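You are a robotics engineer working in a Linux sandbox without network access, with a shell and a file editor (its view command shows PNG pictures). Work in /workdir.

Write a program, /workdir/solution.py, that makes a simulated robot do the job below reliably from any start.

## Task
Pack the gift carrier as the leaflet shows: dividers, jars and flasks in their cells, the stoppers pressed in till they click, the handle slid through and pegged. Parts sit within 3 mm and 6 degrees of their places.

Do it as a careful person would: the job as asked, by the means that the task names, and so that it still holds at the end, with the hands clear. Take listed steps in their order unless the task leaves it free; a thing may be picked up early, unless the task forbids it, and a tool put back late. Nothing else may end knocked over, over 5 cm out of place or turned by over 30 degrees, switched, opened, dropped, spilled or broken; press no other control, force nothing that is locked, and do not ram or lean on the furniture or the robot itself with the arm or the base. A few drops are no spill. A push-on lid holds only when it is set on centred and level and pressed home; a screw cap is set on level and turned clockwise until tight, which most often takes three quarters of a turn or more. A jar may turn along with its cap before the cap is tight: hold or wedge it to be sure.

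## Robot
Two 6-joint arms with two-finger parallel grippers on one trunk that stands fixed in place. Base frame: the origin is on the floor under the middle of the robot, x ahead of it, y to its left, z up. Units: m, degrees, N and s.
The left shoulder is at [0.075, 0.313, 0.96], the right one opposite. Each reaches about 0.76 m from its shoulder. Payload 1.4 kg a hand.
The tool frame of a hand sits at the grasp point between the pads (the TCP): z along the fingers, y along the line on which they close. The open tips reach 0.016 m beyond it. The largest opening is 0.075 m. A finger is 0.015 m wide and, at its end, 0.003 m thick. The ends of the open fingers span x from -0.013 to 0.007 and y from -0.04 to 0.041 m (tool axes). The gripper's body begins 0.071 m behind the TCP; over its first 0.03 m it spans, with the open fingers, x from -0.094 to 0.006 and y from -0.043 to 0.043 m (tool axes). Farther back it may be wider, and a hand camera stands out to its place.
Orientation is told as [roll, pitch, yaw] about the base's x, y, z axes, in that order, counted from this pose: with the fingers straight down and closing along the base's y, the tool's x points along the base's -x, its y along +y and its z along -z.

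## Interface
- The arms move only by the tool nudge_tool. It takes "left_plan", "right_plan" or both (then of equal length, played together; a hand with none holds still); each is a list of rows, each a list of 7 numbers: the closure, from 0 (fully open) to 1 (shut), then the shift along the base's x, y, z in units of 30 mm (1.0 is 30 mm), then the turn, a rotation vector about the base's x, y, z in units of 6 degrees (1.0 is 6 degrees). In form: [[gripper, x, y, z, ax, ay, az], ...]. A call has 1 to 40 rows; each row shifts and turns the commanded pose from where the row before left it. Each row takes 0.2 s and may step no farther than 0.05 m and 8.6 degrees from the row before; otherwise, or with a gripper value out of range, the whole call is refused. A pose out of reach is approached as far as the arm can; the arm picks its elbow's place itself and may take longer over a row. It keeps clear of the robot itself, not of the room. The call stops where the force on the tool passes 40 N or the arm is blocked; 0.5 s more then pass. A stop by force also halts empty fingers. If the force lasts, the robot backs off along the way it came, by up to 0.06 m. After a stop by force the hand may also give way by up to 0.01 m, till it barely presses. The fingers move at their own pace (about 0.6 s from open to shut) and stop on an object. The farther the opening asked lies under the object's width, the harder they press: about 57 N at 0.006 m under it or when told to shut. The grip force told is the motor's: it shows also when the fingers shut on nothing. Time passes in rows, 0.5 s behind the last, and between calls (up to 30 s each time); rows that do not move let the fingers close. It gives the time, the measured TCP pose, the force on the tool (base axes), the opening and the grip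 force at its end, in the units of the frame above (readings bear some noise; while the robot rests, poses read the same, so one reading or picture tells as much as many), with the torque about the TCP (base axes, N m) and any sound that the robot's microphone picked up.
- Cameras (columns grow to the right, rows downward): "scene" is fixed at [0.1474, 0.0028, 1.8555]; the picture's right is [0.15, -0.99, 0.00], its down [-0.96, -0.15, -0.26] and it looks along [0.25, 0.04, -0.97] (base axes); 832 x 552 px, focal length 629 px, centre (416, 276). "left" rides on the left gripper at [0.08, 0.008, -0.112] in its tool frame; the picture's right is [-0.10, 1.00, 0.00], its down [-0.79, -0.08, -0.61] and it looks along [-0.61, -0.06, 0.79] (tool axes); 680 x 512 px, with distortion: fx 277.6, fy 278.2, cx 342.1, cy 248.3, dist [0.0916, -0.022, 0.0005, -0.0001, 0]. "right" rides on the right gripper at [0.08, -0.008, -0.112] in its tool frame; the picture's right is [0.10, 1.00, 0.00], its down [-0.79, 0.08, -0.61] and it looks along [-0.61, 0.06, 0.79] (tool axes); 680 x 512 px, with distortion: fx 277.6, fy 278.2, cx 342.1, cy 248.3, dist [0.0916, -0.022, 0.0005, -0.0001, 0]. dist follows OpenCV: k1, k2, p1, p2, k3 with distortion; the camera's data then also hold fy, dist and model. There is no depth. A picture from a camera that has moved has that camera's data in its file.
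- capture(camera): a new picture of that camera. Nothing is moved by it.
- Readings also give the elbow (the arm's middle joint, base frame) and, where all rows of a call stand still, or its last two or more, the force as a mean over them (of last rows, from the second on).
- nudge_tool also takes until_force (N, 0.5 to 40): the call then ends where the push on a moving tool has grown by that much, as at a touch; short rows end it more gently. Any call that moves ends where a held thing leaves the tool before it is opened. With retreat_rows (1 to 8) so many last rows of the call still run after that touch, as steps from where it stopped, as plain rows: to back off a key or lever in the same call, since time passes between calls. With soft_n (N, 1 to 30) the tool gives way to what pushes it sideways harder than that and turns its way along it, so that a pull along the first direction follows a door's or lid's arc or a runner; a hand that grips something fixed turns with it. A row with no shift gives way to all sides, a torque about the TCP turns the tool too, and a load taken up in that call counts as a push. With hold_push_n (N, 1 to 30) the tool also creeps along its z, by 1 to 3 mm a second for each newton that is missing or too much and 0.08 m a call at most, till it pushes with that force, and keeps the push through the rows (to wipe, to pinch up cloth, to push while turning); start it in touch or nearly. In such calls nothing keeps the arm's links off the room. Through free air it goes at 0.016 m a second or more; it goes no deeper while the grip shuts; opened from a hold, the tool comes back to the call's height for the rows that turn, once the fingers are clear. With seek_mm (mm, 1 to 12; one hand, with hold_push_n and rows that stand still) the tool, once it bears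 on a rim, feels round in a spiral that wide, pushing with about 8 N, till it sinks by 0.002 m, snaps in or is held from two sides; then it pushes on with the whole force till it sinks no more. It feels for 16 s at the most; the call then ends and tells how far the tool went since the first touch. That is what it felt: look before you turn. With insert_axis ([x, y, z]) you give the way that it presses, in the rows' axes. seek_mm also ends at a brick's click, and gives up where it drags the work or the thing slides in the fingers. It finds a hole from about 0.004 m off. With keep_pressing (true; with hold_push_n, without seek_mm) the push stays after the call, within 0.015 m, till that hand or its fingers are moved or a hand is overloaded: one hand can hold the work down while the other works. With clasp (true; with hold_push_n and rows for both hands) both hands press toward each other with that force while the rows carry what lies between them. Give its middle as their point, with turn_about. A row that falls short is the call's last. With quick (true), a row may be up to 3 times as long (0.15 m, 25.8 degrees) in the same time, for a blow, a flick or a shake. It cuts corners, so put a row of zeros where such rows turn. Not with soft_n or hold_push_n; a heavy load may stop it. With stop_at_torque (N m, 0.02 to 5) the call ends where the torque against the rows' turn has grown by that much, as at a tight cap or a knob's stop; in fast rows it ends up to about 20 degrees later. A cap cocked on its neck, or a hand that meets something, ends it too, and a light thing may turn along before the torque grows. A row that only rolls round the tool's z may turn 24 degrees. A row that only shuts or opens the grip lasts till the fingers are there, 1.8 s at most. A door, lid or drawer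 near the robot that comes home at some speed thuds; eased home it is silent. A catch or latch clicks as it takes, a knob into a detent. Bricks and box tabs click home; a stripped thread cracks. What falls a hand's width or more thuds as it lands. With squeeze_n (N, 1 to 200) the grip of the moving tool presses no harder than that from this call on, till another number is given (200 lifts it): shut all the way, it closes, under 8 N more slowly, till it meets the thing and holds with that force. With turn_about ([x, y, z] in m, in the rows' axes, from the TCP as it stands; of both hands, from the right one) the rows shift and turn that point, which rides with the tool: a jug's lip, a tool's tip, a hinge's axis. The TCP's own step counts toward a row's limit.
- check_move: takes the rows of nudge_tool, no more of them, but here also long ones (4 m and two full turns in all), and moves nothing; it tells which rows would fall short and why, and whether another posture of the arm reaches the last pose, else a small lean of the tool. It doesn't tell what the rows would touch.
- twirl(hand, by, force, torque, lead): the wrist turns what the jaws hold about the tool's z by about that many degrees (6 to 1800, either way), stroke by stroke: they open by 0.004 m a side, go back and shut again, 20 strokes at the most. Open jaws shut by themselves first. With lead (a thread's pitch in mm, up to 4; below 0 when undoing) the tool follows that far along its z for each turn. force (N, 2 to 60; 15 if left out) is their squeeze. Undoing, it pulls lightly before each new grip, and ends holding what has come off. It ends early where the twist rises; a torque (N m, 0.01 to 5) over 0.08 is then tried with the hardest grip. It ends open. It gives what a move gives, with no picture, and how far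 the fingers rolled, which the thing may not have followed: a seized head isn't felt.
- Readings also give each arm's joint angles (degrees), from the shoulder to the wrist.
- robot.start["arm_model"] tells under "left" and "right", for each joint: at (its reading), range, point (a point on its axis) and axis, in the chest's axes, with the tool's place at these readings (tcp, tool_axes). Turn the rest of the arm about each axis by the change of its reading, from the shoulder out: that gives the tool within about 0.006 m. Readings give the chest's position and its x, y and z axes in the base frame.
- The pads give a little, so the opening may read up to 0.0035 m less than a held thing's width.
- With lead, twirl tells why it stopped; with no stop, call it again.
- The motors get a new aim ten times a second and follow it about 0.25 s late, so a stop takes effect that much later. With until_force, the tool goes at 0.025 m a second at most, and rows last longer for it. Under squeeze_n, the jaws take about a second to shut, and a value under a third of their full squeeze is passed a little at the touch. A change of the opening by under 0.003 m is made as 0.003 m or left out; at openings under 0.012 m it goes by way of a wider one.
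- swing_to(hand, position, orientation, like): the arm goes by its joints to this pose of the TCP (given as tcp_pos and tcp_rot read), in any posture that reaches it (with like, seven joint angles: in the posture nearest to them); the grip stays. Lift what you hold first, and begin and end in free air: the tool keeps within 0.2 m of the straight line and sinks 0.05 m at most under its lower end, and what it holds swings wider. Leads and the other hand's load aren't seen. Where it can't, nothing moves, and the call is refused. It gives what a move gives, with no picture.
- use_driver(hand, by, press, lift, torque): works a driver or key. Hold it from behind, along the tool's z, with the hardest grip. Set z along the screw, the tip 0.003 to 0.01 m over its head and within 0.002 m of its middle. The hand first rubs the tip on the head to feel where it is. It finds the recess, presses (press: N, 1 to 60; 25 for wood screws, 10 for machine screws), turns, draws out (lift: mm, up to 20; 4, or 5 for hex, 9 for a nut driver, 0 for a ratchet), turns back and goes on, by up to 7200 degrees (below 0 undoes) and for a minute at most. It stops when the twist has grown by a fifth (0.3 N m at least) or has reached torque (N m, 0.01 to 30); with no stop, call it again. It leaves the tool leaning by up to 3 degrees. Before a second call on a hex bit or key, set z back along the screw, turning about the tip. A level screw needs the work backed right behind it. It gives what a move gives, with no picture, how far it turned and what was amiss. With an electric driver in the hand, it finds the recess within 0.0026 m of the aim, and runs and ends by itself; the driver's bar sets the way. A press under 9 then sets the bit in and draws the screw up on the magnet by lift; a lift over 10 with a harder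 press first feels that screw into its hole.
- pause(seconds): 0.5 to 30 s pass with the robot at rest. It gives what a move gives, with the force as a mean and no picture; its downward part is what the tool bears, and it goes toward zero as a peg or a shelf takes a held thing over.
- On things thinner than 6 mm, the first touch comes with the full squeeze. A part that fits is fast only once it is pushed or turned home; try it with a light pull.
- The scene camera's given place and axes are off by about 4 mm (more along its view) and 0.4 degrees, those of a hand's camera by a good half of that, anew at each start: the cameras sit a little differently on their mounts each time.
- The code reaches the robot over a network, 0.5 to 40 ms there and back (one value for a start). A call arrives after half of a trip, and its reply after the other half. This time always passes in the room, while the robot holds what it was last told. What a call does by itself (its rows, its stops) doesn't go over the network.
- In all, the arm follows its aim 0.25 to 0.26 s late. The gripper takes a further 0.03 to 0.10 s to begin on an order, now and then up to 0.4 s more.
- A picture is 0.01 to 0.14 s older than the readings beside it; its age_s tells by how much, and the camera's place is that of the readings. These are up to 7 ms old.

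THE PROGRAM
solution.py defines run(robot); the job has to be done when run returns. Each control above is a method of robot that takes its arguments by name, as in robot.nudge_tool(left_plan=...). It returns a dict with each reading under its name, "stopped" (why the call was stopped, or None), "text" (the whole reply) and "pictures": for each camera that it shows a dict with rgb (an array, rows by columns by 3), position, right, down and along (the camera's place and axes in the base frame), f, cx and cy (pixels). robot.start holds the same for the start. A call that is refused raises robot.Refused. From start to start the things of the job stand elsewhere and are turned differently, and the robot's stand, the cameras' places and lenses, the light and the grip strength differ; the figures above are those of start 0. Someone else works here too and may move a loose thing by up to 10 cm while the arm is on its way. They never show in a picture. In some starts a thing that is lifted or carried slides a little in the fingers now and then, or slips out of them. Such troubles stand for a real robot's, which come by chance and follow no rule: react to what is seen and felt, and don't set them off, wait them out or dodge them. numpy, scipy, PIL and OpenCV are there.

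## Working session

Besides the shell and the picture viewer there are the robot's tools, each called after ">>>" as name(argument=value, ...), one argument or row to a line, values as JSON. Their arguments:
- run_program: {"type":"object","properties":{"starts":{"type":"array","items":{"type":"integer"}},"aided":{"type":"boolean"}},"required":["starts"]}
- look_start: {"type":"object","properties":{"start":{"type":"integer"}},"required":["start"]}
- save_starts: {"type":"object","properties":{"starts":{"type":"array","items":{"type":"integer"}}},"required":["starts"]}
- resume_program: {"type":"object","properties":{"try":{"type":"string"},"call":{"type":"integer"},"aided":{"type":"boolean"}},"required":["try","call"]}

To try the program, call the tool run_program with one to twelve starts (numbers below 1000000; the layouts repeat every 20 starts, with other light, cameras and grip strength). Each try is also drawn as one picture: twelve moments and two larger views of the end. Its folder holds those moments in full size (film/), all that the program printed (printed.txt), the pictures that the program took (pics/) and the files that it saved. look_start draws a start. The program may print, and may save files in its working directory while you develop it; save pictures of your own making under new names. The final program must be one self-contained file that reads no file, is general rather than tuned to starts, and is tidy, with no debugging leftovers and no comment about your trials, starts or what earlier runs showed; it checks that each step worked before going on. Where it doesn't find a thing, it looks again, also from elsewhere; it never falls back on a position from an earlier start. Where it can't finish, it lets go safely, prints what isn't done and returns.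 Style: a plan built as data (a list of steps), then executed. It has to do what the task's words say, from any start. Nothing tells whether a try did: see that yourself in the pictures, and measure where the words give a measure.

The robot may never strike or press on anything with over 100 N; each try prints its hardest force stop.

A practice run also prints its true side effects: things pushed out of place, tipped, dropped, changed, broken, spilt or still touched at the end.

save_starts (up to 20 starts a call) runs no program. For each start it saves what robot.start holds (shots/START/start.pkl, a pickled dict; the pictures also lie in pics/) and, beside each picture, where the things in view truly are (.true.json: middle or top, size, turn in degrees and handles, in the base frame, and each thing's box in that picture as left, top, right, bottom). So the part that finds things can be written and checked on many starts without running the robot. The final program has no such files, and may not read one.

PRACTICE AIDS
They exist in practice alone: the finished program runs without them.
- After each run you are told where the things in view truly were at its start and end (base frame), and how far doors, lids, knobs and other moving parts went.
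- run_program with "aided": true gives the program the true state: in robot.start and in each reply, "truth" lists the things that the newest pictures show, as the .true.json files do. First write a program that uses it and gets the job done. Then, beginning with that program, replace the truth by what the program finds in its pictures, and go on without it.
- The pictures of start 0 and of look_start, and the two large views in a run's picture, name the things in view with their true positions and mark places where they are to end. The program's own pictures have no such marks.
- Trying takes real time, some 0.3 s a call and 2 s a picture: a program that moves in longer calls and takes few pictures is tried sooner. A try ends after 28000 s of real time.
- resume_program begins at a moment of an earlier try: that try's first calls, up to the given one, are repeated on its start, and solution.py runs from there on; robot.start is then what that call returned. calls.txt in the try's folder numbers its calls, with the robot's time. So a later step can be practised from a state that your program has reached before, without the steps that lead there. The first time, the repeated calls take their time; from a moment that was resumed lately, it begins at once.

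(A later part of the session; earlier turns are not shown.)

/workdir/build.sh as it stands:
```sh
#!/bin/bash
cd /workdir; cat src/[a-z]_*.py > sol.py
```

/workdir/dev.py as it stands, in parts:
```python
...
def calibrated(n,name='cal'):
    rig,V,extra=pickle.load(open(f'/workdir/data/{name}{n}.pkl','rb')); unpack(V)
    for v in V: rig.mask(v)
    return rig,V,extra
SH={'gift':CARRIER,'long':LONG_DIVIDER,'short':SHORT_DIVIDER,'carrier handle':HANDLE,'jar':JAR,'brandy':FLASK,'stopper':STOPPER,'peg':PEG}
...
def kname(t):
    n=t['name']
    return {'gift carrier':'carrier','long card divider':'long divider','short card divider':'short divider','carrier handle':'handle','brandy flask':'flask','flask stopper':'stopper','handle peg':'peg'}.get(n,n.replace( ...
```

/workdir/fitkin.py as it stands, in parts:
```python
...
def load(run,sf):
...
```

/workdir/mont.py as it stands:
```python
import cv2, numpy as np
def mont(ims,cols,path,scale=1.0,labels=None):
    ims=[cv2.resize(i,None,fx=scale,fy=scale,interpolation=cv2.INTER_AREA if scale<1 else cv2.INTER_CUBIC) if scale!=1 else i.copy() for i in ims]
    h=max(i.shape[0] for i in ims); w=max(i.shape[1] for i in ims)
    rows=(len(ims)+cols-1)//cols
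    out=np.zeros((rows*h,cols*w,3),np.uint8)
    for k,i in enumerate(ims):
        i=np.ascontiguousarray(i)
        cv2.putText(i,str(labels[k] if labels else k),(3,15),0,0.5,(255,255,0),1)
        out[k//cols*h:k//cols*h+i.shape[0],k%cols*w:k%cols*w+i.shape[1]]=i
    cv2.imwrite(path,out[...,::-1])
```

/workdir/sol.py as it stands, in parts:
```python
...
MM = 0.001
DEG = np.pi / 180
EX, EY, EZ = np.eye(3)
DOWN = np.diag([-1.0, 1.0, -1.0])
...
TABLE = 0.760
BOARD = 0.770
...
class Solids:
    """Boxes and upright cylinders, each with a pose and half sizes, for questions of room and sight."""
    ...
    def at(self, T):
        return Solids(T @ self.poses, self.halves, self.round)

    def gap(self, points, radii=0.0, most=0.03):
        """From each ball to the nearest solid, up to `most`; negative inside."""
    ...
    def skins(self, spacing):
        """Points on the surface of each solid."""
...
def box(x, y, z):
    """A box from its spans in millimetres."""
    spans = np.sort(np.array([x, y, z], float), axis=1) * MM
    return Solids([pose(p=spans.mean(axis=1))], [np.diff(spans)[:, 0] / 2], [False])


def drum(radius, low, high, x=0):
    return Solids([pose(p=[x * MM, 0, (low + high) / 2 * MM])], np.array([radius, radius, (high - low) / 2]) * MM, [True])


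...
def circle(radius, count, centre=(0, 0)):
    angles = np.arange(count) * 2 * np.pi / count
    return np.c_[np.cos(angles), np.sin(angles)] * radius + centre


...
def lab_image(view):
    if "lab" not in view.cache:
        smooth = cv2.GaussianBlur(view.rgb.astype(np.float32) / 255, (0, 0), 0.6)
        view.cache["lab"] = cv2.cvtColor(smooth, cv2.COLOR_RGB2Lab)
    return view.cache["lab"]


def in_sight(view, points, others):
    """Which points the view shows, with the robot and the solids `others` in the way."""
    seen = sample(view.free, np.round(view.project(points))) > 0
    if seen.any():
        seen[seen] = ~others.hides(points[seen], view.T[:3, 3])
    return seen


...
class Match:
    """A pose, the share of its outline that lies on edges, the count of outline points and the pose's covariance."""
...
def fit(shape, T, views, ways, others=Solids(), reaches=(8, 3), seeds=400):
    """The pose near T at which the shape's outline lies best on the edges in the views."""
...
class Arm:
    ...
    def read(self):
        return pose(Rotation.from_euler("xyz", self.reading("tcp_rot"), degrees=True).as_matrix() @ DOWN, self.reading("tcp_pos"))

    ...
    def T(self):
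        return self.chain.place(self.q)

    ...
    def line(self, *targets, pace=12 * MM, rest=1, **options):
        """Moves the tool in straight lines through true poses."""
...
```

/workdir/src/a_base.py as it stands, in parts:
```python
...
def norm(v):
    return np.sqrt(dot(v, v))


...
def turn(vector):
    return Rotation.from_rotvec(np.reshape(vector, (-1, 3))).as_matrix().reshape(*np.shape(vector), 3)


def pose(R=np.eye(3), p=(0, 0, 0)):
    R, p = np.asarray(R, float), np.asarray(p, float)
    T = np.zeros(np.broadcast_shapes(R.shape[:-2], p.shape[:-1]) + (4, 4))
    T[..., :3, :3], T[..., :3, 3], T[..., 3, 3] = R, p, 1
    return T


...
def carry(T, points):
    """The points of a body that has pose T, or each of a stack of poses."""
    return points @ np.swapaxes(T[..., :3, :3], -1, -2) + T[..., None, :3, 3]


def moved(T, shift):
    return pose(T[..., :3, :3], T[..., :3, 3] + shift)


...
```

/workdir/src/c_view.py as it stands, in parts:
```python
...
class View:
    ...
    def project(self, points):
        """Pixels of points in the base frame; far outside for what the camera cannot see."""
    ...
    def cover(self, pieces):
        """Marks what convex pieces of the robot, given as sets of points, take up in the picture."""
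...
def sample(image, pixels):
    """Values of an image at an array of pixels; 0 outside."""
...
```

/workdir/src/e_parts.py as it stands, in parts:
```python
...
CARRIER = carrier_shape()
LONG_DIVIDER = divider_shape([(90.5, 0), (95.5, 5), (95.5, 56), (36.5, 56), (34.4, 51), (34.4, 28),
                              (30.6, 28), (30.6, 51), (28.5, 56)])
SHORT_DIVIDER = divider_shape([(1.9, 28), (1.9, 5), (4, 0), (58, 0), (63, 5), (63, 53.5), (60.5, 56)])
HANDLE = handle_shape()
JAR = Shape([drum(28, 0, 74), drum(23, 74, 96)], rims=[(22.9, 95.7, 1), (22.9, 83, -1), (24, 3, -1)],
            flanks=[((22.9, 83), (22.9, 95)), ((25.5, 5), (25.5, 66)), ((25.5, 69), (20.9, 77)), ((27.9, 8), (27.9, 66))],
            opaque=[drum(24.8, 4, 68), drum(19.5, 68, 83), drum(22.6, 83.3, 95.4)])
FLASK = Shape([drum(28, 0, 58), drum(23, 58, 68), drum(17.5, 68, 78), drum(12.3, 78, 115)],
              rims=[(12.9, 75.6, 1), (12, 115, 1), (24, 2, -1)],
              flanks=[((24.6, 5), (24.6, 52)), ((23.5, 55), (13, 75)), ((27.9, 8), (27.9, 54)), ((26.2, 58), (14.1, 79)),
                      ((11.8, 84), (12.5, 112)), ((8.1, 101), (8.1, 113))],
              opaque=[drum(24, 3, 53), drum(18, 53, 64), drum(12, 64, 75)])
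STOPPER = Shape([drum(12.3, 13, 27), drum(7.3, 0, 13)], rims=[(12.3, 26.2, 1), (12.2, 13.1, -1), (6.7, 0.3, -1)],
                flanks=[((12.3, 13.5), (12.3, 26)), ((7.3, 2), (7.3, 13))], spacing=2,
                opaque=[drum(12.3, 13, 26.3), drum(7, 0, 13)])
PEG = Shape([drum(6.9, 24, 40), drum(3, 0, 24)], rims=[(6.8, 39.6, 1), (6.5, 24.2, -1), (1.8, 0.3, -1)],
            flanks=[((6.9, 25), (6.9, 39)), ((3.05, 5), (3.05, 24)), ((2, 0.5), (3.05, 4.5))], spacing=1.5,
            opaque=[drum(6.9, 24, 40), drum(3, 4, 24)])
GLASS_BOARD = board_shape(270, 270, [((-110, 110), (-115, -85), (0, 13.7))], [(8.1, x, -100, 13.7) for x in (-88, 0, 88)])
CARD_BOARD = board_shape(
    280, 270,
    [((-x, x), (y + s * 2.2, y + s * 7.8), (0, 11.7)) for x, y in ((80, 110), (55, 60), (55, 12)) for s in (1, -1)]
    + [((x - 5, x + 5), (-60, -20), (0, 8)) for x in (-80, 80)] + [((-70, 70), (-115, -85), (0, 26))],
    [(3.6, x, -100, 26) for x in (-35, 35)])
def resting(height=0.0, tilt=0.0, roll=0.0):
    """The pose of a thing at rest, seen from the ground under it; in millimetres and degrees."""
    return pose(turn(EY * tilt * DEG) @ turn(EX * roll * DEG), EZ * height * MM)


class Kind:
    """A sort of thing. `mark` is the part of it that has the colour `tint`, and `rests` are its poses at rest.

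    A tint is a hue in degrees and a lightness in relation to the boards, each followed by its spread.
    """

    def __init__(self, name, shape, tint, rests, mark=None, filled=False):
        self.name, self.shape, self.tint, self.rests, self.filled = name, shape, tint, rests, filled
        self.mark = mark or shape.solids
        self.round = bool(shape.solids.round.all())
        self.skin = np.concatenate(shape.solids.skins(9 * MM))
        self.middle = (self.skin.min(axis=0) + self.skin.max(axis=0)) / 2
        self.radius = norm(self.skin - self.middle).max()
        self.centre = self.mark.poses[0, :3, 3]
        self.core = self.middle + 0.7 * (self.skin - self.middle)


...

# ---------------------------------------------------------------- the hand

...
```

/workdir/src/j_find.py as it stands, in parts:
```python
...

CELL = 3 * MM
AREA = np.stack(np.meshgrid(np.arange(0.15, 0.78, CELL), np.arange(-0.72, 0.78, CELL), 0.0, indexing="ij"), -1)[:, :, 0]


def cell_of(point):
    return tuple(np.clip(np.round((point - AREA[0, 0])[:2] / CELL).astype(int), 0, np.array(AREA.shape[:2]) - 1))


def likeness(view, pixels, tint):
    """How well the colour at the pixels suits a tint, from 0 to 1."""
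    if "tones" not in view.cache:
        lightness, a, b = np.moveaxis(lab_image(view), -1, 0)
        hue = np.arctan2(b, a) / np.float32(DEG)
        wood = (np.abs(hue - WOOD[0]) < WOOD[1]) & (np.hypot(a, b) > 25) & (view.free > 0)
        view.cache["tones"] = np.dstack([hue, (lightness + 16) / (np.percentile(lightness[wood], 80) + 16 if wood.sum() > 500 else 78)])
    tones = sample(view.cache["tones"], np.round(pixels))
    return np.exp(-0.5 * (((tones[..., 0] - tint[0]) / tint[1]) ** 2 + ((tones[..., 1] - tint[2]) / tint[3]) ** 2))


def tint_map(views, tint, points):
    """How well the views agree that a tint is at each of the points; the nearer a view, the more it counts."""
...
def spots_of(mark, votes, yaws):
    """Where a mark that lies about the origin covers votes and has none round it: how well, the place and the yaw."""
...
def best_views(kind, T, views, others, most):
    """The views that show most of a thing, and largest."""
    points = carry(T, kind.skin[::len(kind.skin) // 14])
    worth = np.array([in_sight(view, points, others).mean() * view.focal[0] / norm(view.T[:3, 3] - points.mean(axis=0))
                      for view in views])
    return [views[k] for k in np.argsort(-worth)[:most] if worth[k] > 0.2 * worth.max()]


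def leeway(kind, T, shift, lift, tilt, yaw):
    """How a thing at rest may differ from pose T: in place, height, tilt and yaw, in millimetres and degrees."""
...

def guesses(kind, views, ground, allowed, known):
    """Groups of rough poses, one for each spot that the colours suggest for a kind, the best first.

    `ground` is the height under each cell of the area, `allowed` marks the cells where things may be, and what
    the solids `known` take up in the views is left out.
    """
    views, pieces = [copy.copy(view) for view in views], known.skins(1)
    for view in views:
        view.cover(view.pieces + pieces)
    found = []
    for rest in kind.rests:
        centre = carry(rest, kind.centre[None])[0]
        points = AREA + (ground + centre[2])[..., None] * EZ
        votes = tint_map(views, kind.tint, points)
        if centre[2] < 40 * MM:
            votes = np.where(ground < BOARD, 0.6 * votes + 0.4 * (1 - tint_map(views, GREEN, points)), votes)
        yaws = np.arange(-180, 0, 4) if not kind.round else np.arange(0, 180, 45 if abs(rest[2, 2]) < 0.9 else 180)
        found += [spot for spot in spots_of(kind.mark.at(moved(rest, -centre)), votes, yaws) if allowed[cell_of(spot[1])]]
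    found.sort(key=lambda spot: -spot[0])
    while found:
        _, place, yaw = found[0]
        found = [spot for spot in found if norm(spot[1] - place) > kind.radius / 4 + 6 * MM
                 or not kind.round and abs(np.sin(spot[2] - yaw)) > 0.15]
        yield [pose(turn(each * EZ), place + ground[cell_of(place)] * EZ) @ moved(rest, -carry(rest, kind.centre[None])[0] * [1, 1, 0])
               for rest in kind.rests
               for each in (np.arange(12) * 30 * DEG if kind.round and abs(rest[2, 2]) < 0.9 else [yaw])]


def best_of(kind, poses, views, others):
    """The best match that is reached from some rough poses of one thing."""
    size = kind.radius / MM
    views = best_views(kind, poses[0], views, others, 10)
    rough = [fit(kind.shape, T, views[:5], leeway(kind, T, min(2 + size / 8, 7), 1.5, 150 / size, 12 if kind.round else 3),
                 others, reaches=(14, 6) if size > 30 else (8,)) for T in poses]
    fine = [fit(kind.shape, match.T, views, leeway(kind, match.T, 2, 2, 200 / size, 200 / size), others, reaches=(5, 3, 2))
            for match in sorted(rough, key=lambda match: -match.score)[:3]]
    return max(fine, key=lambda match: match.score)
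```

View /workdir/v/m.png

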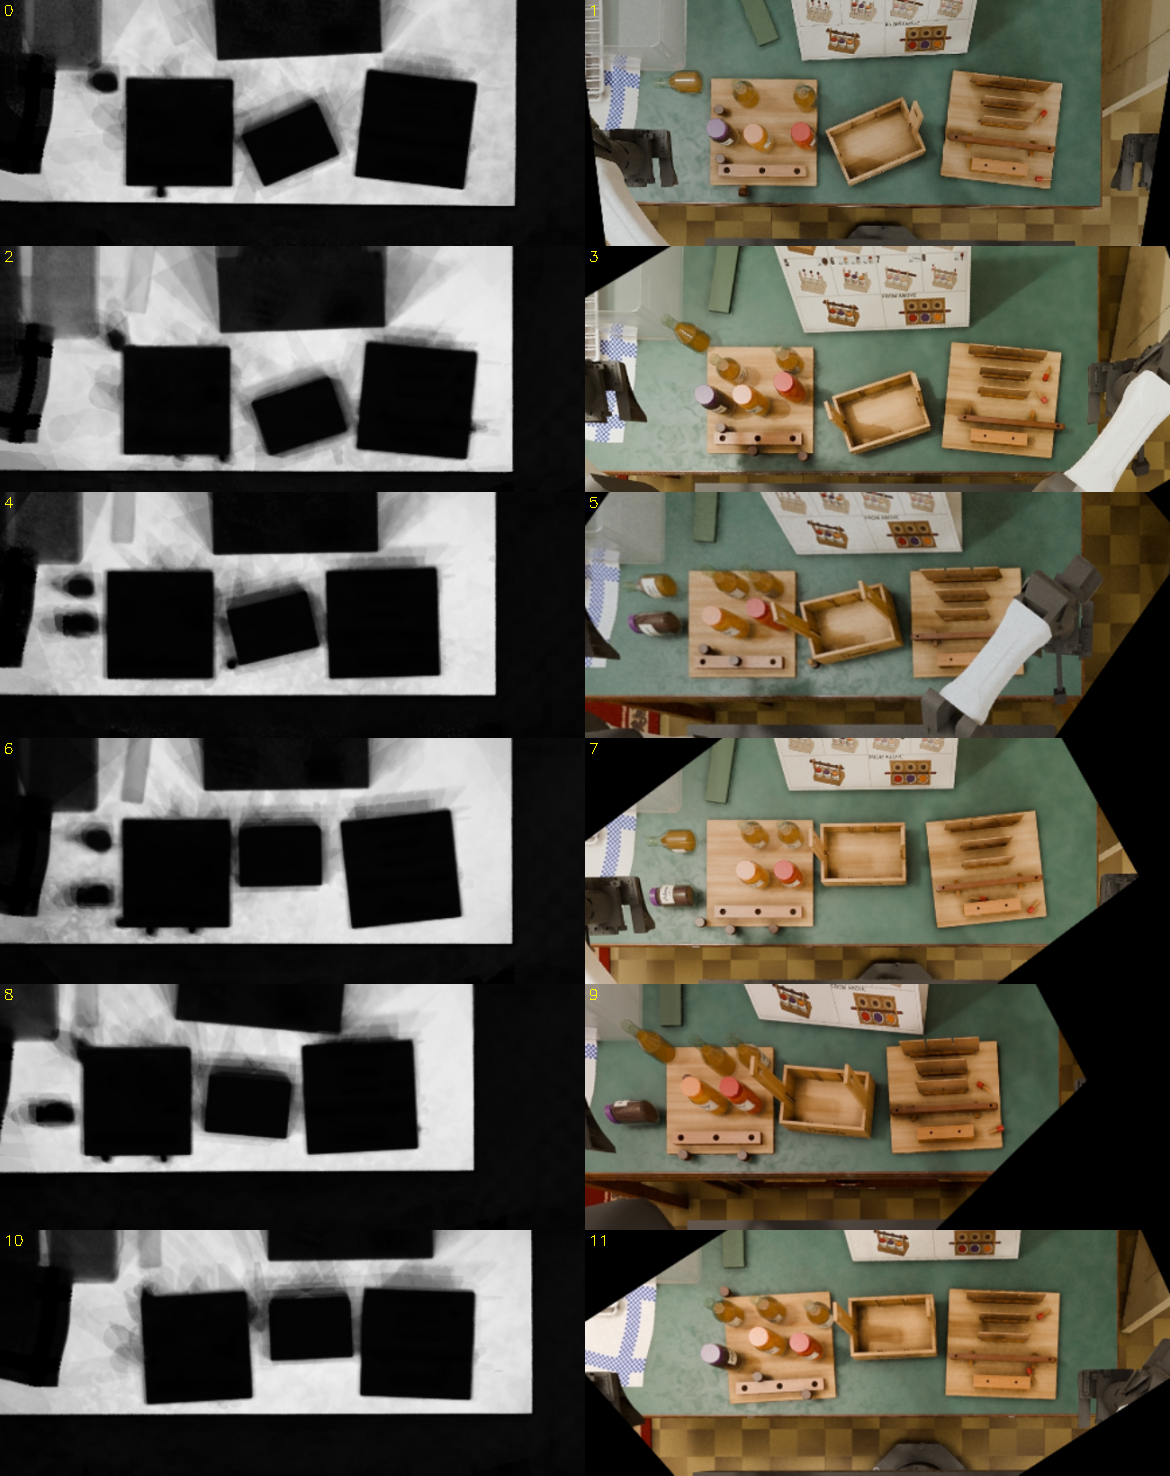

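```bash
cd /workdir && python - <<'EOF'
import re
s=open('src/e_parts.py').read()
a=s.index('class Kind:'); b=s.index('# ---------------------------------------------------------------- the hand')
new='''def grips(width, places, leans, depths=(0,), cost=0.0):
    """Ways to hold a thing: the tool's pose in the thing's frame, the width between the pads and a cost.

    The pads close along the thing's y on one of the `places`, which lies `depths` millimetres beyond the tool's
    origin, and the fingers lean by one of the `leans` from pointing down. Later depths cost more.
    """
    return [(pose(turn(EY * lean * DEG) @ DOWN, np.array(place) * MM) @ pose(p=np.array([-0.5, 0, -depth]) * MM),
             width * MM, cost + 0.3 * rank)
            for place in places for lean in leans for rank, depth in enumerate(depths)]


class Kind:
    """A sort of thing, with its poses at rest and the ways to hold it.

    `mark` is the part of it that has the colour `tint`: a hue in degrees and a lightness in relation to the boards,
    each followed by its spread. A match counts as `sure` from one score on, and as nothing under `least`.
    """

    def __init__(self, name, shape, tint, rests, holds, mark=None, sure=0.6, least=0.5, filled=False):
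        self.name, self.shape, self.tint, self.rests, self.filled = name, shape, tint, rests, filled
        self.mark, self.sure, self.least = mark or shape.solids, sure, least
        self.round = bool(shape.solids.round.all())
        self.skin = np.concatenate(shape.solids.skins(9 * MM))
        self.middle = (self.skin.min(axis=0) + self.skin.max(axis=0)) / 2
        self.radius = norm(self.skin - self.middle).max()
        self.centre = self.mark.poses[0, :3, 3]
        self.core = self.middle + 0.7 * (self.skin - self.middle)
        spins = turn(np.arange(0, 360, 12 if self.round else 180)[:, None] * EZ * DEG)
        if shape is HANDLE:
            spins = np.r_[spins, spins @ turn(np.pi * EX)]
        self.twins = pose(spins, self.middle - spins @ self.middle if shape is HANDLE else np.zeros(3))
        self.grips, self.widths, self.costs = (np.array(column) for column in zip(*holds))


def up(*heights):
    return [(0, 0, height) for height in heights]


def along(places, y, z):
    return [(s * x, y, z) for x in places for s in ((1, -1) if x else (1,))]


def jar_kind(name, tint):
    holds = (grips(46, up(90), range(-84, 85, 7), (2, 7)) + grips(56, up(40, 52), range(-133, 134, 14), cost=1))
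    return Kind(name, JAR, tint, [resting(), resting(28, 90)], holds, drum(23, 83, 96), 0.55, 0.42, True)


GREEN, WOOD, CARD = (140, 25, 0.75, 0.6), (70, 9, 0.9, 0.5), (65.5, 3.5, 0.75, 0.15)
KINDS = {kind.name: kind for kind in [
    Kind("carrier", CARRIER, WOOD, [resting()], grips(7.8, along((0, 25, 50), -67.6, 38), range(-30, 31, 10)),
         box((-104, 104), (-71.5, 71.5), (0, 20)), 0.62, 0.55),
    Kind("long divider", LONG_DIVIDER, CARD, [resting(), resting(1.5, roll=90)],
         grips(3, along((0, 12, 50), 0, 47), range(-42, 43, 7), (3, 7))),
    Kind("short divider", SHORT_DIVIDER, CARD, [resting(), resting(1.5, roll=90)],
         grips(3, along((18, 28, 38), 0, 47), range(-42, 43, 7), (3, 7))),
    Kind("handle", HANDLE, (58, 3.5, 0.75, 0.2), [resting(8), resting(), resting(7, roll=90), resting(15, roll=90)],
         grips(14, along((118,), 0, 9), range(-56, 57, 7), (5, 8)) + grips(14, along((0, 40), 0, 9), range(-45, 46, 15), (8,))),
    jar_kind("ajvar jar", (42, 6, 0.8, 0.3)),
    jar_kind("plum butter jar", (-22, 20, 0.7, 0.4)),
    jar_kind("apricot jar", (60.5, 4, 1.05, 0.15)),
    Kind("flask", FLASK, (76, 10, 0.73, 0.1), [resting(), resting(28, 91)],
         grips(24, up(100), range(-84, 85, 7), (0, 6)) + grips(56, up(36, 48), range(-133, 134, 14), cost=1),
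         drum(25, 10, 60), 0.5, 0.42, True),
    Kind("peg", PEG, (45, 6, 0.73, 0.25), [resting(6.9, 90), resting(), resting(40, 180)],
         grips(13.8, up(32.5), range(-175, 176, 7), (9, 11, 13)), drum(6.9, 24, 40), 0.65, 0.55),
    Kind("stopper", STOPPER, (57, 6, 0.58, 0.22), [resting(), resting(27, 180), resting(6.5, 67), resting(12.3, 90)],
         grips(24.6, up(20.5), range(-175, 176, 7), (9, 11.5)), drum(12.3, 13, 27), 0.65, 0.45)]}
JARS = [kind for kind in KINDS.values() if kind.shape is JAR]
CONTENTS = {"short divider": 2, "flask": 3, "peg": 2, "stopper": 3}
BERTHS = {"long divider": [(1, 0, 110, 0)], "short divider": [(1, 0, 60, 0), (1, 0, 12, 0)],
          "stopper": [(0, x, -100, 0.5) for x in (-88, 0, 88)], "peg": [(1, x, -100, 2) for x in (-35, 35)]}


class Thing:
    def __init__(self, kind, T):
        self.kind, self.T, self.seat = kind, T, None

    @property
    def solids(self):
        return self.kind.shape.solids.at(self.T)

    @property
    def opaque(self):
        return self.kind.shape.opaque.at(self.T)

    @property
    def middle(self):
        return carry(self.T, self.kind.middle[None])[0]


'''
open('src/e_parts.py','w').write(s[:a]+new+s[b:])
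s=open('src/j_find.py').read()
a=s.index('def guesses(')
s=s[:a]+'''def best_of(kind, poses, views, others):
    """The best match that is reached from some rough poses of one thing."""
    size = kind.radius / MM
    views = best_views(kind, poses[0], views, others, 10)
    tilt = 5 if kind.filled else 150 / size
    rough = [fit(kind.shape, T, views[:5], leeway(kind, T, min(2 + size / 8, 7), 1.5, tilt, 12 if kind.round else 3),
                 others, reaches=(14, 10, 6) if size > 30 else (8,)) for T in poses]
    fine = [fit(kind.shape, match.T, views, leeway(kind, match.T, 2, 2, 200 / size, 200 / size), others, reaches=(5, 3, 2))
            for match in sorted(rough, key=lambda match: -match.score)[:3]]
    return max(fine, key=lambda match: match.score)


def lid_kind(T, views, others):
    """Which of the jars a lid's colour speaks for."""
    points = carry(T, np.array([(*p, z) for radius, z in ((10, 96), (23, 87), (23, 92)) for p in circle(radius, 12)]) * MM)
    seen = [(view, view.project(points[in_sight(view, points, others + JAR.opaque.at(T))])) for view in views]
    return max(JARS, key=lambda kind: sum(likeness(view, pixels, kind.tint).sum() for view, pixels in seen))


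class Table:
    """The table with its two boards and its clutter, and the things of the job on it."""

    def __init__(self, views, boards, points):
        self.boards, self.things = boards, []
        self.fittings = GLASS_BOARD.solids.at(boards[0]) + CARD_BOARD.solids.at(boards[1])
        on_board = self.fittings.gap(AREA + (BOARD - 5 * MM) * EZ)
        self.ground = np.where(on_board < 0, BOARD, TABLE)
        green = tint_map(views, GREEN, AREA + TABLE * EZ) > 0.5
        first, last = np.argmax(green.mean(axis=1) > 0.2), np.argmax(green.mean(axis=0) > 0.2)
        top = (AREA[..., 0] > AREA[first, 0, 0]) & (AREA[..., 1] > AREA[0, last, 1])
        patches = cv2.morphologyEx(np.uint8(top & ~green & (on_board > 12 * MM)), cv2.MORPH_OPEN, np.ones((23, 23)))
        patches = cv2.connectedComponents(patches)[1]
        clutter = np.isin(patches, np.r_[patches[-1], patches[:, -1]]) & (patches > 0)
        self.open = top & ~clutter & (AREA[..., 0] < max(T[0, 3] for T in boards) + 0.24)
        self.room = box((AREA[first, 0, 0] / MM, 2000), (AREA[0, last, 1] / MM, 2000), (0, TABLE / MM)) + self.fittings
        for column in range(0, AREA.shape[1] - 6, 7):
            taken = clutter[:, column:column + 7].any(axis=1)
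            if taken.any():
                x, y = AREA[np.argmax(taken), column, :2] / MM
                self.room += box((x, 1200), (y, y + 21), (TABLE / MM, TABLE / MM + CLUTTER_HEIGHT))
        tall = points[(points[:, 2] > TABLE + CLUTTER_HEIGHT * MM) & (points[:, 0] > boards[0][0, 3] + 0.15)] / MM
        if len(tall) > 10:
            low, high = np.percentile(tall, [3, 97], axis=0)
            self.room += box((low[0] - 15, 1200), (low[1] - 50, high[1] + 50), (TABLE / MM, high[2] + 60))

    def solids(self, *but):
        return sum((thing.solids for thing in self.things if thing not in but), Solids())

    def screens(self, *but):
        """What may stand in a camera's way."""
        return sum((thing.opaque for thing in self.things if thing not in but), self.fittings)

    def of(self, kind):
        return [thing for thing in self.things if thing.kind is kind]

    def guesses(self, kind, views):
        """Groups of rough poses, one for each berth of a kind and each spot that the colours suggest, the best first."""
        for board, *place in BERTHS.get(kind.name, []):
            yield [self.boards[board] @ pose(p=np.array(place) * MM)]
        views, pieces = [copy.copy(view) for view in views], self.screens().skins(1)[len(self.fittings.poses):]
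        for view in views:
            view.cover(view.pieces + pieces)
        found, allowed = [], self.open & ((self.ground < BOARD) | (kind.shape is not CARRIER))
        for rest in kind.rests:
            centre = carry(rest, kind.centre[None])[0]
            points = AREA + (self.ground + centre[2])[..., None] * EZ
            votes = tint_map(views, kind.tint, points)
            if centre[2] < 40 * MM:
                votes = np.where(self.ground < BOARD, 0.6 * votes + 0.4 * (1 - tint_map(views, GREEN, points)), votes)
            yaws = np.arange(-180, 0, 4) if not kind.round else np.arange(0, 180, 45 if abs(rest[2, 2]) < 0.9 else 180)
            found += [spot for spot in spots_of(kind.mark.at(moved(rest, -centre)), votes * allowed, yaws) if allowed[cell_of(spot[1])]]
        found.sort(key=lambda spot: -spot[0])
        while found:
            _, place, yaw = found[0]
            found = [spot for spot in found if norm(spot[1] - place) > kind.radius / 4 + 6 * MM
                     or not kind.round and abs(np.sin(spot[2] - yaw)) > 0.15]
            yield [pose(turn(each * EZ), place + self.ground[cell_of(place)] * EZ)
                   @ moved(rest, -carry(rest, kind.centre[None])[0] * [1, 1, 0]) for rest in kind.rests
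                   for each in (np.arange(12) * 30 * DEG if kind.round and abs(rest[2, 2]) < 0.9 else [yaw])]

    def fits_in(self, kind, T):
        """Whether a pose keeps clear of what is known, give or take a little."""
        return np.percentile((self.solids() + self.fittings).gap(carry(T, kind.core)), 25) > -0.5 * MM

    def search(self, kind, views):
        """Adds the things of a kind that are missing, as far as the views show them."""
        wanted, doubtful = CONTENTS.get(kind.name, 1), []
        if len(self.of(kind)) == wanted:
            return
        groups = ([T for T in poses if self.fits_in(kind, T)] for poses in self.guesses(kind, views))
        for poses in itertools.islice(filter(None, groups), 10 + 2 * wanted):
            match = best_of(kind, poses, views, self.screens())
            if match.score < kind.least or kind in JARS and lid_kind(match.T, views, self.screens()) is not kind:
                continue
            if match.score < kind.sure:
                doubtful.append(match)
            elif self.fits_in(kind, match.T):
                self.things.append(Thing(kind, match.T))
            if len(self.of(kind)) == wanted:
                return
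        for match in sorted(doubtful, key=lambda match: -match.score):
            if len(self.of(kind)) < wanted and self.fits_in(kind, match.T):
                self.things.append(Thing(kind, match.T))
'''
s=s.replace("CELL = 3 * MM\n","CELL = 3 * MM\nCLUTTER_HEIGHT = 140\n")
open('src/j_find.py','w').write(s)
EOF
./build.sh
cat > t21.py <<'EOF'
from dev import *
import sys, sol
ob=sol.best_of; LOG=[]
def bo(*a):
    m=ob(*a); LOG.append(m); return m
sol.best_of=bo
for n in map(int,sys.argv[1:]):
    rig,V,X=calibrated(n,'lev'); ref=X['ref']; B=X['boards']; t0=time.time()
    tb=Table(V,B,X['pts']); out=[]
    for name,kind in KINDS.items():
        mine=[T for k,t,T,s in ref if kname(t)==name]; LOG.clear(); tb.search(kind,V)
        err=lambda M:min(kind.shape.solids.at(T).gap(carry(M,kind.skin)).max() for T in mine)*1000
        es=[err(t.T) for t in tb.of(kind)]
        bad=len(es)<len(mine) or max(es)>2.5
        if bad or len(LOG)>len(mine)+len(BERTHS.get(name,[]))+1: out.append(name[:4]+('!! ' if bad else ' ')+' '.join('%.2f/%.0f'%(m.score,err(m.T)) for m in LOG if m.score>.42 or err(m.T)<20)+' (%d)'%len(LOG))
    print(n,'%.0fs'%(time.time()-t0),' | '.join(out),flush=True)
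    pickle.dump(tb,open(f'data/tab{n}.pkl','wb'))
EOF
export OMP_NUM_THREADS=1; (python t21.py 0 1 2 3 4 5 6 7 8 9 > a.txt 2>&1 &  python t21.py 10 11 12 13 14 15 16 17 18 19 > b.txt 2>&1; wait); cat a.txt b.txt
```

```text
0 22s carr 0.73/0 (5) | shor!! 0.67/0 0.66/3 (2) | flas!! 0.49/0 0.50/0 0.51/0 0.50/30 0.48/30 (16)
1 15s peg!! 0.71/0 0.55/30 0.54/30 0.89/30 0.51/30 0.47/30 0.52/30 0.50/30 0.43/30 0.50/30 (14)
2 13s 
3 22s flas!! 0.45/12 0.54/0 0.52/0 (16) | stop 0.63/1 0.69/0 0.66/0 0.50/30 0.47/30 (16)
4 18s carr 0.75/0 (6) | flas 0.63/0 0.63/0 0.63/0 (5) | peg 0.80/0 0.65/1 0.58/30 0.53/30 0.64/30 0.44/30 0.45/30 0.48/10 0.44/30 0.49/30 (14) | stop 0.69/0 0.66/1 0.40/17 0.67/0 (9)
5 12s 
6 16s stop!! 0.64/1 0.70/0 0.43/30 0.47/30 0.60/30 0.49/30 0.49/30 0.47/30 0.58/30 (16)
7 17s shor!! 0.69/4 0.65/4 (2) | peg 0.63/0 0.62/0 0.57/30 0.56/30 0.48/30 0.53/30 0.61/30 0.72/30 0.50/30 0.52/30 (14) | stop!! 0.76/0 0.77/0 0.46/30 0.50/30 0.77/30 (16)
8 19s flas 0.50/1 0.47/1 0.47/0 (16)
9 13s carr 0.74/0 (3) | stop!! 0.67/1 0.65/1 0.67/0 0.92/30 (4)
10 23s apri 0.53/0 0.43/30 (12) | stop 0.64/0 0.47/1 0.56/0 0.51/30 0.43/30 (16)
11 19s peg!! 0.76/0 0.51/24 0.57/30 0.46/30 0.48/30 0.46/30 0.48/30 0.45/30 0.47/30 (14) | stop!! 0.63/1 0.44/30 0.46/30 0.43/30 (16)
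12 18s peg!! 0.63/0 0.50/26 0.55/30 0.53/30 0.57/30 0.54/30 0.50/30 0.44/30 (14) | stop!! 0.75/1 0.46/30 0.43/30 0.42/30 (16)
13 18s peg!! 0.68/0 0.54/30 0.50/30 0.69/30 0.54/30 0.61/30 0.43/30 0.49/30 0.49/30 (14) | stop 0.64/1 0.74/0 0.75/1 0.49/30 0.54/30 0.64/30 0.46/30 (16)
14 12s 
15 19s carr 0.78/0 (4) | apri!! 0.44/30 0.43/30 (12)
16 16s peg!! 0.65/0 0.62/1 0.53/30 0.53/30 0.51/30 0.72/30 (7) | stop!! 0.74/1 0.49/30 0.64/30 0.52/30 0.46/30 0.49/30 0.44/30 0.55/30 0.45/30 0.44/30 (16)
17 30s plum 0.49/0 0.47/30 0.48/30 0.49/0 (12) | flas 0.51/1 0.52/1 0.49/1 0.47/30 0.48/30 (16) | stop 0.65/0 0.64/1 0.65/0 0.46/30 0.43/30 0.57/30 0.46/30 0.43/30 (16)
18 18s carr 0.44/21 0.75/0 (11) | stop!! 0.71/1 0.53/11 0.72/30 0.54/30 0.45/30 0.47/30 (16)
19 12s shor!! 0.73/0 0.70/3 (2)
```

```bash
cd /workdir && cat > t23.py <<'EOF'
from dev import *
import sys, sol
ims=[];lab=[]
osp=sol.spots_of; VOT=[]
def sp(m,v,y): VOT.append(v); return osp(m,v,y)
sol.spots_of=sp
for n,name in ((1,'peg'),(11,'peg'),(12,'peg'),(13,'peg'),(6,'stopper'),(7,'stopper'),(11,'stopper'),(12,'stopper'),(16,'stopper'),(18,'stopper'),(15,'apricot jar')):
    rig,V,X=calibrated(n,'lev'); tb=pickle.load(open(f'data/tab{n}.pkl','rb')); kind=KINDS[name]
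    names=list(KINDS); tb.things=[t for t in tb.things if names.index(t.kind.name)<names.index(name)]; VOT.clear()
    G=list(itertools.islice(tb.guesses(kind,V),60))
    for k,t,T,s in X['ref']:
        if kname(t)!=name: continue
        c=carry(T,kind.centre[None])[0]; d=[norm((carry(g[0],kind.centre[None])[0]-c)[:2])*1000 for g in G]; i=int(np.argmin(d))
        P=[T for T in G[i] if tb.fits_in(kind,T)]
        m=best_of(kind,P,V,tb.screens()) if P else Match(T)
        print(n,name,t['tilt'],'ref %.2f'%s,'rank',i,'d %.0f'%d[i],len(P),'%.2f n%d'%(m.score,m.count),'e %.1f'%(kind.shape.solids.at(T).gap(carry(m.T,kind.skin)).max()*1000),tb.fits_in(kind,T),tb.fits_in(kind,m.T))
    if n in (1,11,12,7,15,18):
        im=np.dstack([np.uint8(np.clip(VOT[0],0,1)*255)]*3)
        for k,t,T,s in X['ref']:
            if kname(t)==name: cv2.circle(im,cell_of(carry(T,kind.centre[None])[0])[::-1],9,(255,0,0),1)
        im=im[30:170]; im=im[:,60:240] if name=='peg' else im[:,260:440]
        ims.append(cv2.resize(im[::-1,::-1],None,fx=2,fy=2)); lab.append('%d %s'%(n,name))
mont(ims,4,'v/m.png',labels=lab)
EOF
OMP_NUM_THREADS=1 python t23.py
```

```text
1 peg 0 ref 0.77 rank 0 d 0 0 0.00 n0 e 0.0 False False
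1 peg 90 ref 0.71 rank 2 d 2 13 0.71 n855 e 0.2 True True
11 peg 90 ref 0.74 rank 2 d 1 14 0.76 n535 e 0.1 True True
11 peg 90 ref 0.70 rank 3 d 2 7 0.51 n536 e 24.0 True True
12 peg 90 ref 0.66 rank 3 d 2 9 0.50 n803 e 26.0 True True
12 peg 90 ref 0.63 rank 2 d 1 14 0.63 n944 e 0.3 True True
13 peg 0 ref 0.78 rank 0 d 0 0 0.00 n0 e 0.0 False False
13 peg 90 ref 0.67 rank 2 d 1 14 0.68 n883 e 0.1 True True
6 stopper 0 ref 0.63 rank 3 d 2 26 0.64 n685 e 1.4 True True
6 stopper 0 ref 0.74 rank 1 d 0 0 0.00 n0 e 0.0 False False
6 stopper 180 ref 0.70 rank 4 d 0 26 0.70 n830 e 0.2 True True
7 stopper 0 ref 0.78 rank 0 d 0 0 0.00 n0 e 0.0 False False
7 stopper 0 ref 0.70 rank 4 d 0 26 0.77 n743 e 0.4 True True
7 stopper 0 ref 0.75 rank 3 d 1 26 0.76 n770 e 0.4 True True
11 stopper 0 ref 0.62 rank 5 d 3 26 0.63 n775 e 1.1 True True
11 stopper 0 ref 0.73 rank 1 d 0 0 0.00 n0 e 0.0 False False
11 stopper 0 ref 0.74 rank 2 d 0 0 0.00 n0 e 0.0 False False
12 stopper 180 ref 0.75 rank 5 d 2 26 0.75 n969 e 0.6 True True
12 stopper 0 ref 0.74 rank 1 d 0 0 0.00 n0 e 0.0 False False
12 stopper 0 ref 0.74 rank 2 d 0 0 0.00 n0 e 0.0 False False
16 stopper 0 ref 0.74 rank 5 d 2 26 0.74 n583 e 0.7 True True
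16 stopper 0 ref 0.77 rank 1 d 0 0 0.00 n0 e 0.0 False False
16 stopper 0 ref 0.76 rank 2 d 0 0 0.00 n0 e 0.0 False False
18 stopper 0 ref 0.71 rank 4 d 1 26 0.71 n766 e 0.7 True True
18 stopper 0 ref 0.78 rank 1 d 1 0 0.00 n0 e 0.0 False False
18 stopper 0 ref 0.74 rank 5 d 2 25 0.53 n487 e 10.5 True True
15 apricot jar 0 ref 0.62 rank 17 d 3 13 0.62 n1601 e 0.0 True True
```

View /workdir/v/m.png

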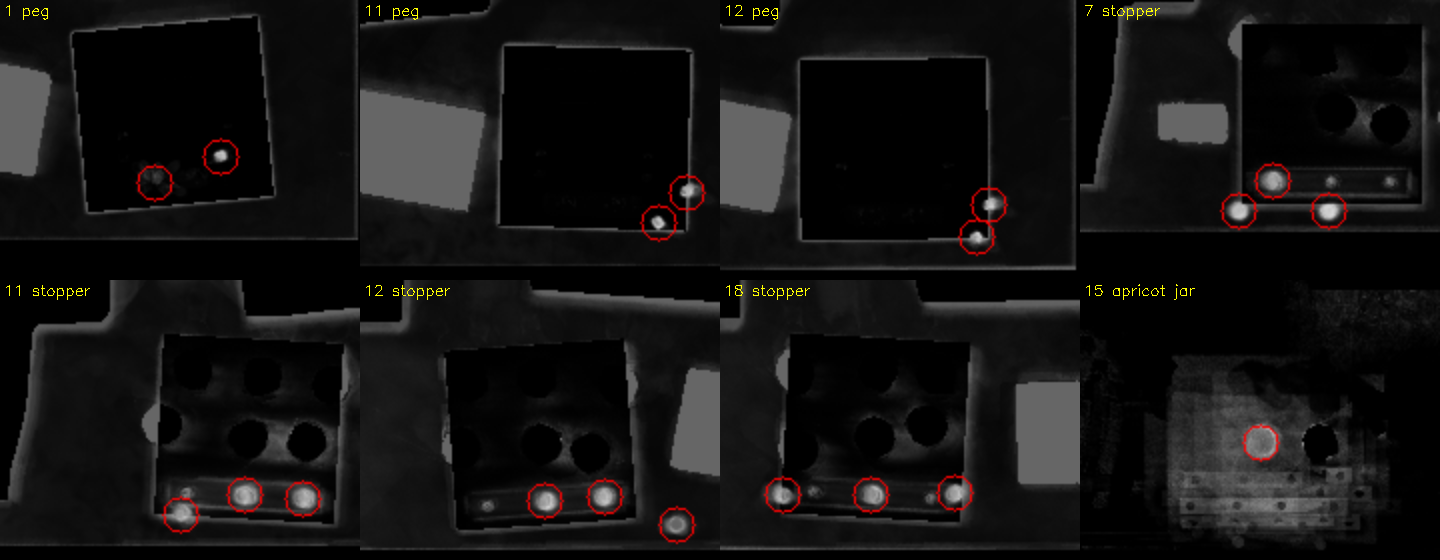

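```bash
cd /workdir && cat > t23.py <<'EOF'
from dev import *
R=[]
for n in range(20):
    rig,V,X=calibrated(n,'lev')
    T=[T for k,t,T,s in X['ref'] if 'apricot' in t['name']][0]; oth=sum((SH[k].opaque.at(T) for k,t,T,s in X['ref']),Solids())
    P=carry(T,np.array([(*p,96) for p in circle(10,12)])*MM); r=[]
    for v in V:
        s=in_sight(v,P,oth)
        if s.sum()<6: continue
        L,a,b=np.moveaxis(lab_image(v),-1,0); hue=np.arctan2(b,a)/DEG; c=np.hypot(a,b); wood=(abs(hue-70)<9)&(c>25)&(v.free>0)
        if wood.sum()<500: continue
        l=np.median(sample(lab_image(v),v.project(P[s])),0)
        bright=wood&(L>np.percentile(L[wood],60))
        r.append([np.arctan2(l[2],l[1])/DEG,np.median(hue[wood]),np.median(hue[bright]),(l[0]+16)/(np.percentile(L[wood],80)+16),np.hypot(l[1],l[2]),np.median(c[bright])])
    r=np.array(r); print(n,len(r),np.median(r,0),r.std(0))
EOF
OMP_NUM_THREADS=1 python t23.py
```

```text
0 9 [58.46 67.1  66.3   1.14 50.07 36.55] [ 2.4   1.89  1.25  0.07 13.53  4.59]
1 7 [60.03 70.46 70.19  1.12 38.42 35.49] [ 2.8   0.99  0.56  0.07 11.05  3.02]
2 9 [58.43 69.97 69.62  1.1  34.24 31.76] [1.11 1.21 1.29 0.05 8.05 2.64]
3 11 [61.64 73.1  73.9   1.09 39.32 32.5 ] [ 2.81  1.02  0.99  0.08 14.97  2.67]
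4 9 [58.02 66.09 65.77  1.12 59.36 40.73] [ 1.4   2.85  2.33  0.12 18.42  6.27]
5 10 [60.51 71.64 71.3   1.11 41.   36.12] [1.68 0.68 0.38 0.04 7.88 2.69]
6 9 [59.27 69.25 69.4   1.08 50.17 35.12] [ 2.96  1.59  1.44  0.13 16.68  2.83]
7 9 [61.87 71.97 71.43  1.08 45.58 35.53] [ 2.87  1.05  1.03  0.06 10.24  2.07]
8 7 [58.19 69.73 69.49  1.12 39.16 34.03] [ 2.46  2.07  1.23  0.09 10.69  1.79]
9 8 [62.24 72.94 74.11  1.06 36.06 31.91] [ 3.4   1.04  1.21  0.1  12.52  1.74]
10 11 [59.23 68.7  69.17  1.11 43.31 34.08] [3.23 0.82 0.67 0.06 9.23 1.85]
11 10 [60.11 68.62 68.55  1.12 46.38 36.02] [1.44 1.75 1.99 0.07 8.1  1.54]
12 10 [58.41 70.9  70.78  1.12 31.7  31.09] [3.29 1.32 0.86 0.06 9.17 1.03]
13 11 [59.42 70.48 70.84  1.1  39.32 34.26] [ 2.39  1.12  1.17  0.07 10.51  1.61]
14 9 [62.36 73.23 74.18  1.11 35.27 33.25] [2.32 0.89 1.41 0.06 6.38 2.05]
15 8 [56.2  67.3  66.85  1.09 33.66 32.73] [ 1.22  2.04  2.21  0.07 10.9   1.87]
16 11 [63.16 74.4  75.92  1.14 33.72 32.63] [ 3.48  1.79  2.54  0.07 10.67  1.69]
17 11 [60.79 70.46 70.44  1.11 46.43 35.16] [1.86 0.74 0.71 0.05 9.11 1.83]
18 9 [58.36 71.1  71.23  1.11 32.76 31.9 ] [ 2.55  1.17  1.01  0.1  13.34  1.78]
19 7 [60.61 70.72 70.52  1.1  45.76 36.8 ] [ 2.41  0.6   0.31  0.09 13.84  2.93]
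```

```bash
cd /workdir && python - <<'EOF'
s=open('src/j_find.py').read()
s=s.replace('''        view.cache["tones"] = np.dstack([hue, (lightness + 16) / (np.percentile(lightness[wood], 80) + 16 if wood.sum() > 500 else 78)])
''','''        cast, light = (np.median(hue[wood]) - WOOD[0], np.percentile(lightness[wood], 80)) if wood.sum() > 500 else (0, 62)
        view.cache["tones"] = np.dstack([hue - cast, (lightness + 16) / (light + 16)]).astype(np.float32)
''')
s=s.replace('''    return max(fine, key=lambda match: match.score)
''','''    return max(fine, key=merit) if merit(max(fine, key=merit)) else Match(poses[0])
''').replace('''    rough = [fit(kind.shape, T, views[:5]''','''
    def merit(match):
        return match.score * (match.count > 15 * len(views))

    rough = [fit(kind.shape, T, views[:5]''').replace("sorted(rough, key=lambda match: -match.score)[:3]","sorted(rough, key=merit)[-3:]")
s=s.replace('''            yield [pose(turn(each * EZ), place + self.ground[cell_of(place)] * EZ)
                   @ moved(rest, -carry(rest, kind.centre[None])[0] * [1, 1, 0]) for rest in kind.rests
''','''            heights = {self.ground[cell_of(place[:2] + step)] for step in circle(15 * MM, 8)} if allowed is self.open else {TABLE}
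            yield [pose(turn(each * EZ), place + height * EZ) @ moved(rest, -carry(rest, kind.centre[None])[0] * [1, 1, 0])
                   for height in sorted(heights) for rest in kind.rests
''')
s=s.replace("found, allowed = [], self.open & ((self.ground < BOARD) | (kind.shape is not CARRIER))","found, allowed = [], self.open & (self.ground < BOARD) if kind.shape is CARRIER else self.open")
s=s.replace("np.round((point - AREA[0, 0])[:2] / CELL)","np.round((point[:2] - AREA[0, 0, :2]) / CELL)")
s=s.replace("(self.solids() + self.fittings).gap(carry(T, kind.core)), 25)","self.solids().gap(carry(T, kind.core)), 25)")
open('src/j_find.py','w').write(s)
s=open('src/e_parts.py').read()
s=s.replace("(60.5, 4, 1.05, 0.15)","(59.5, 3.5, 1.11, 0.09)").replace("drum(25, 10, 60), 0.5, 0.42","drum(25, 10, 60), 0.52, 0.42")
open('src/e_parts.py','w').write(s)
EOF
./build.sh
export OMP_NUM_THREADS=1; (python t21.py 0 1 2 3 4 5 6 7 8 9 > a.txt 2>&1 &  python t21.py 10 11 12 13 14 15 16 17 18 19 > b.txt 2>&1; wait); cat a.txt b.txt
```

```text
0 20s carr 0.73/0 (5) | shor!! 0.67/0 0.66/3 (2) | flas!! 0.49/0 0.50/0 0.51/0 0.50/30 0.51/0 (16)
1 15s stop!! 0.78/0 0.66/1 0.65/1 0.46/30 0.76/30 (14)
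2 12s 
3 22s flas!! 0.45/12 0.54/0 0.52/0 0.52/0 (16) | stop 0.63/1 0.69/0 0.66/0 0.48/30 0.44/30 0.43/30 0.46/30 (16)
4 15s carr 0.75/0 (3) | peg 0.80/0 0.65/1 0.58/30 0.59/30 0.53/30 0.48/10 0.44/30 0.49/30 (14)
5 12s 
6 16s flas 0.52/0 0.58/0 0.56/2 0.53/1 (5) | stop 0.75/1 0.64/1 0.70/0 0.49/30 0.47/30 0.60/30 0.49/30 0.49/30 (16)
7 15s shor!! 0.69/4 0.65/4 (2) | peg 0.63/0 0.62/0 0.47/30 0.55/30 0.48/30 0.53/30 0.61/30 0.46/30 (14)
8 20s flas 0.50/1 0.47/1 0.47/0 (16)
9 16s stop 0.67/1 0.65/1 0.68/1 0.64/30 0.55/30 0.43/30 0.42/30 (16)
10 30s apri 0.53/0 0.43/30 0.43/30 (12) | flas 0.51/0 0.52/0 0.52/0 (16) | stop!! 0.64/0 0.47/1 0.47/9 0.51/30 0.46/30 0.45/30 0.43/30 (16)
11 23s flas 0.52/0 0.51/0 0.51/0 0.44/30 (16) | stop 0.73/1 0.73/1 0.63/1 0.44/30 0.50/30 0.46/30 (16)
12 14s peg 0.66/1 0.63/0 0.55/30 0.51/30 0.57/30 0.54/30 0.50/30 (14)
13 14s stop 0.44/30 0.64/1 0.75/1 0.74/0 0.50/30 0.54/30 0.53/30 0.64/30 (16)
14 12s 
15 13s carr 0.78/0 (3)
16 14s peg 0.65/0 0.62/1 0.53/30 0.43/30 0.54/11 0.59/30 0.71/30 0.50/30 0.53/30 (14)
17 32s plum 0.49/0 0.47/30 0.48/30 0.47/30 (12) | flas 0.51/1 0.52/0 0.49/1 0.47/30 0.48/30 (16) | stop 0.65/0 0.64/1 0.65/0 0.46/30 0.43/30 0.46/30 (16)
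18 14s carr 0.44/21 0.75/0 (12)
19 12s shor!! 0.73/0 0.70/3 (2)
```

```bash
cd /workdir && cat > t24.py <<'EOF'
from dev import *
import sys, sol
ob=sol.best_of; LOG=[]
def colour(kind,T,views,others):
    core=Solids(kind.mark.poses,kind.mark.halves*.7,kind.mark.round).skins(6*MM)[0]; P=carry(T,core); num=den=0
    for v in views:
        s=in_sight(v,P,others); w=v.focal[0]/norm(v.T[:3,3]-T[:3,3])
        num+=w*likeness(v,v.project(P[s]),kind.tint).sum(); den+=w*s.sum()
    return num/(den+1e-9)
def bo(kind,poses,views,others):
    m=ob(kind,poses,views,others); m.col=colour(kind,m.T,best_views(kind,m.T,views,others,10),others) if m.score>.38 else 0; LOG.append(m); return m
sol.best_of=bo; D=[]
for n in map(int,sys.argv[1:]):
    rig,V,X=calibrated(n,'lev'); ref=X['ref']; B=X['boards']
    tb=Table(V,B,X['pts'])
    for name,kind in KINDS.items():
        mine=[T for k,t,T,s in ref if kname(t)==name]; LOG.clear(); tb.search(kind,V)
        err=lambda M:min(kind.shape.solids.at(T).gap(carry(M,kind.skin)).max() for T in mine)*1000
        D+=[(n,name,err(m.T),m.score,m.col,m.count,m.T) for m in LOG if m.score>.38]
        tb.things=[t for t in tb.things if t.kind is not kind]+[Thing(kind,T) for T in mine]
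pickle.dump(D,open(f'data/cand{sys.argv[1]}.pkl','wb'))
EOF
export OMP_NUM_THREADS=1; (python t24.py 0 1 2 3 4 5 6 7 8 9 &  python t24.py 10 11 12 13 14 15 16 17 18 19; wait); python - <<'EOF'
from dev import *
D=pickle.load(open('data/cand0.pkl','rb'))+pickle.load(open('data/cand10.pkl','rb')); ims=[]
for name in KINDS:
    im=np.zeros((250,250,3),np.uint8)
    for k in range(1,10): cv2.line(im,(0,25*k),(250,25*k),(40,40,40))
    for k in range(1,5): cv2.line(im,(50*k,0),(50*k,250),(40,40,40))
    for n,k,e,s,c,cnt,T in D:
        if k==name: cv2.circle(im,(int((s-.35)*500),int(250-c*250)),2,(0,255,0) if e<2.5 else (255,255,0) if e<15 else (255,0,0),-1)
    ims.append(im)
mont(ims,5,'v/m.png',labels=list(KINDS))
EOF
```

```text
(no output)
```

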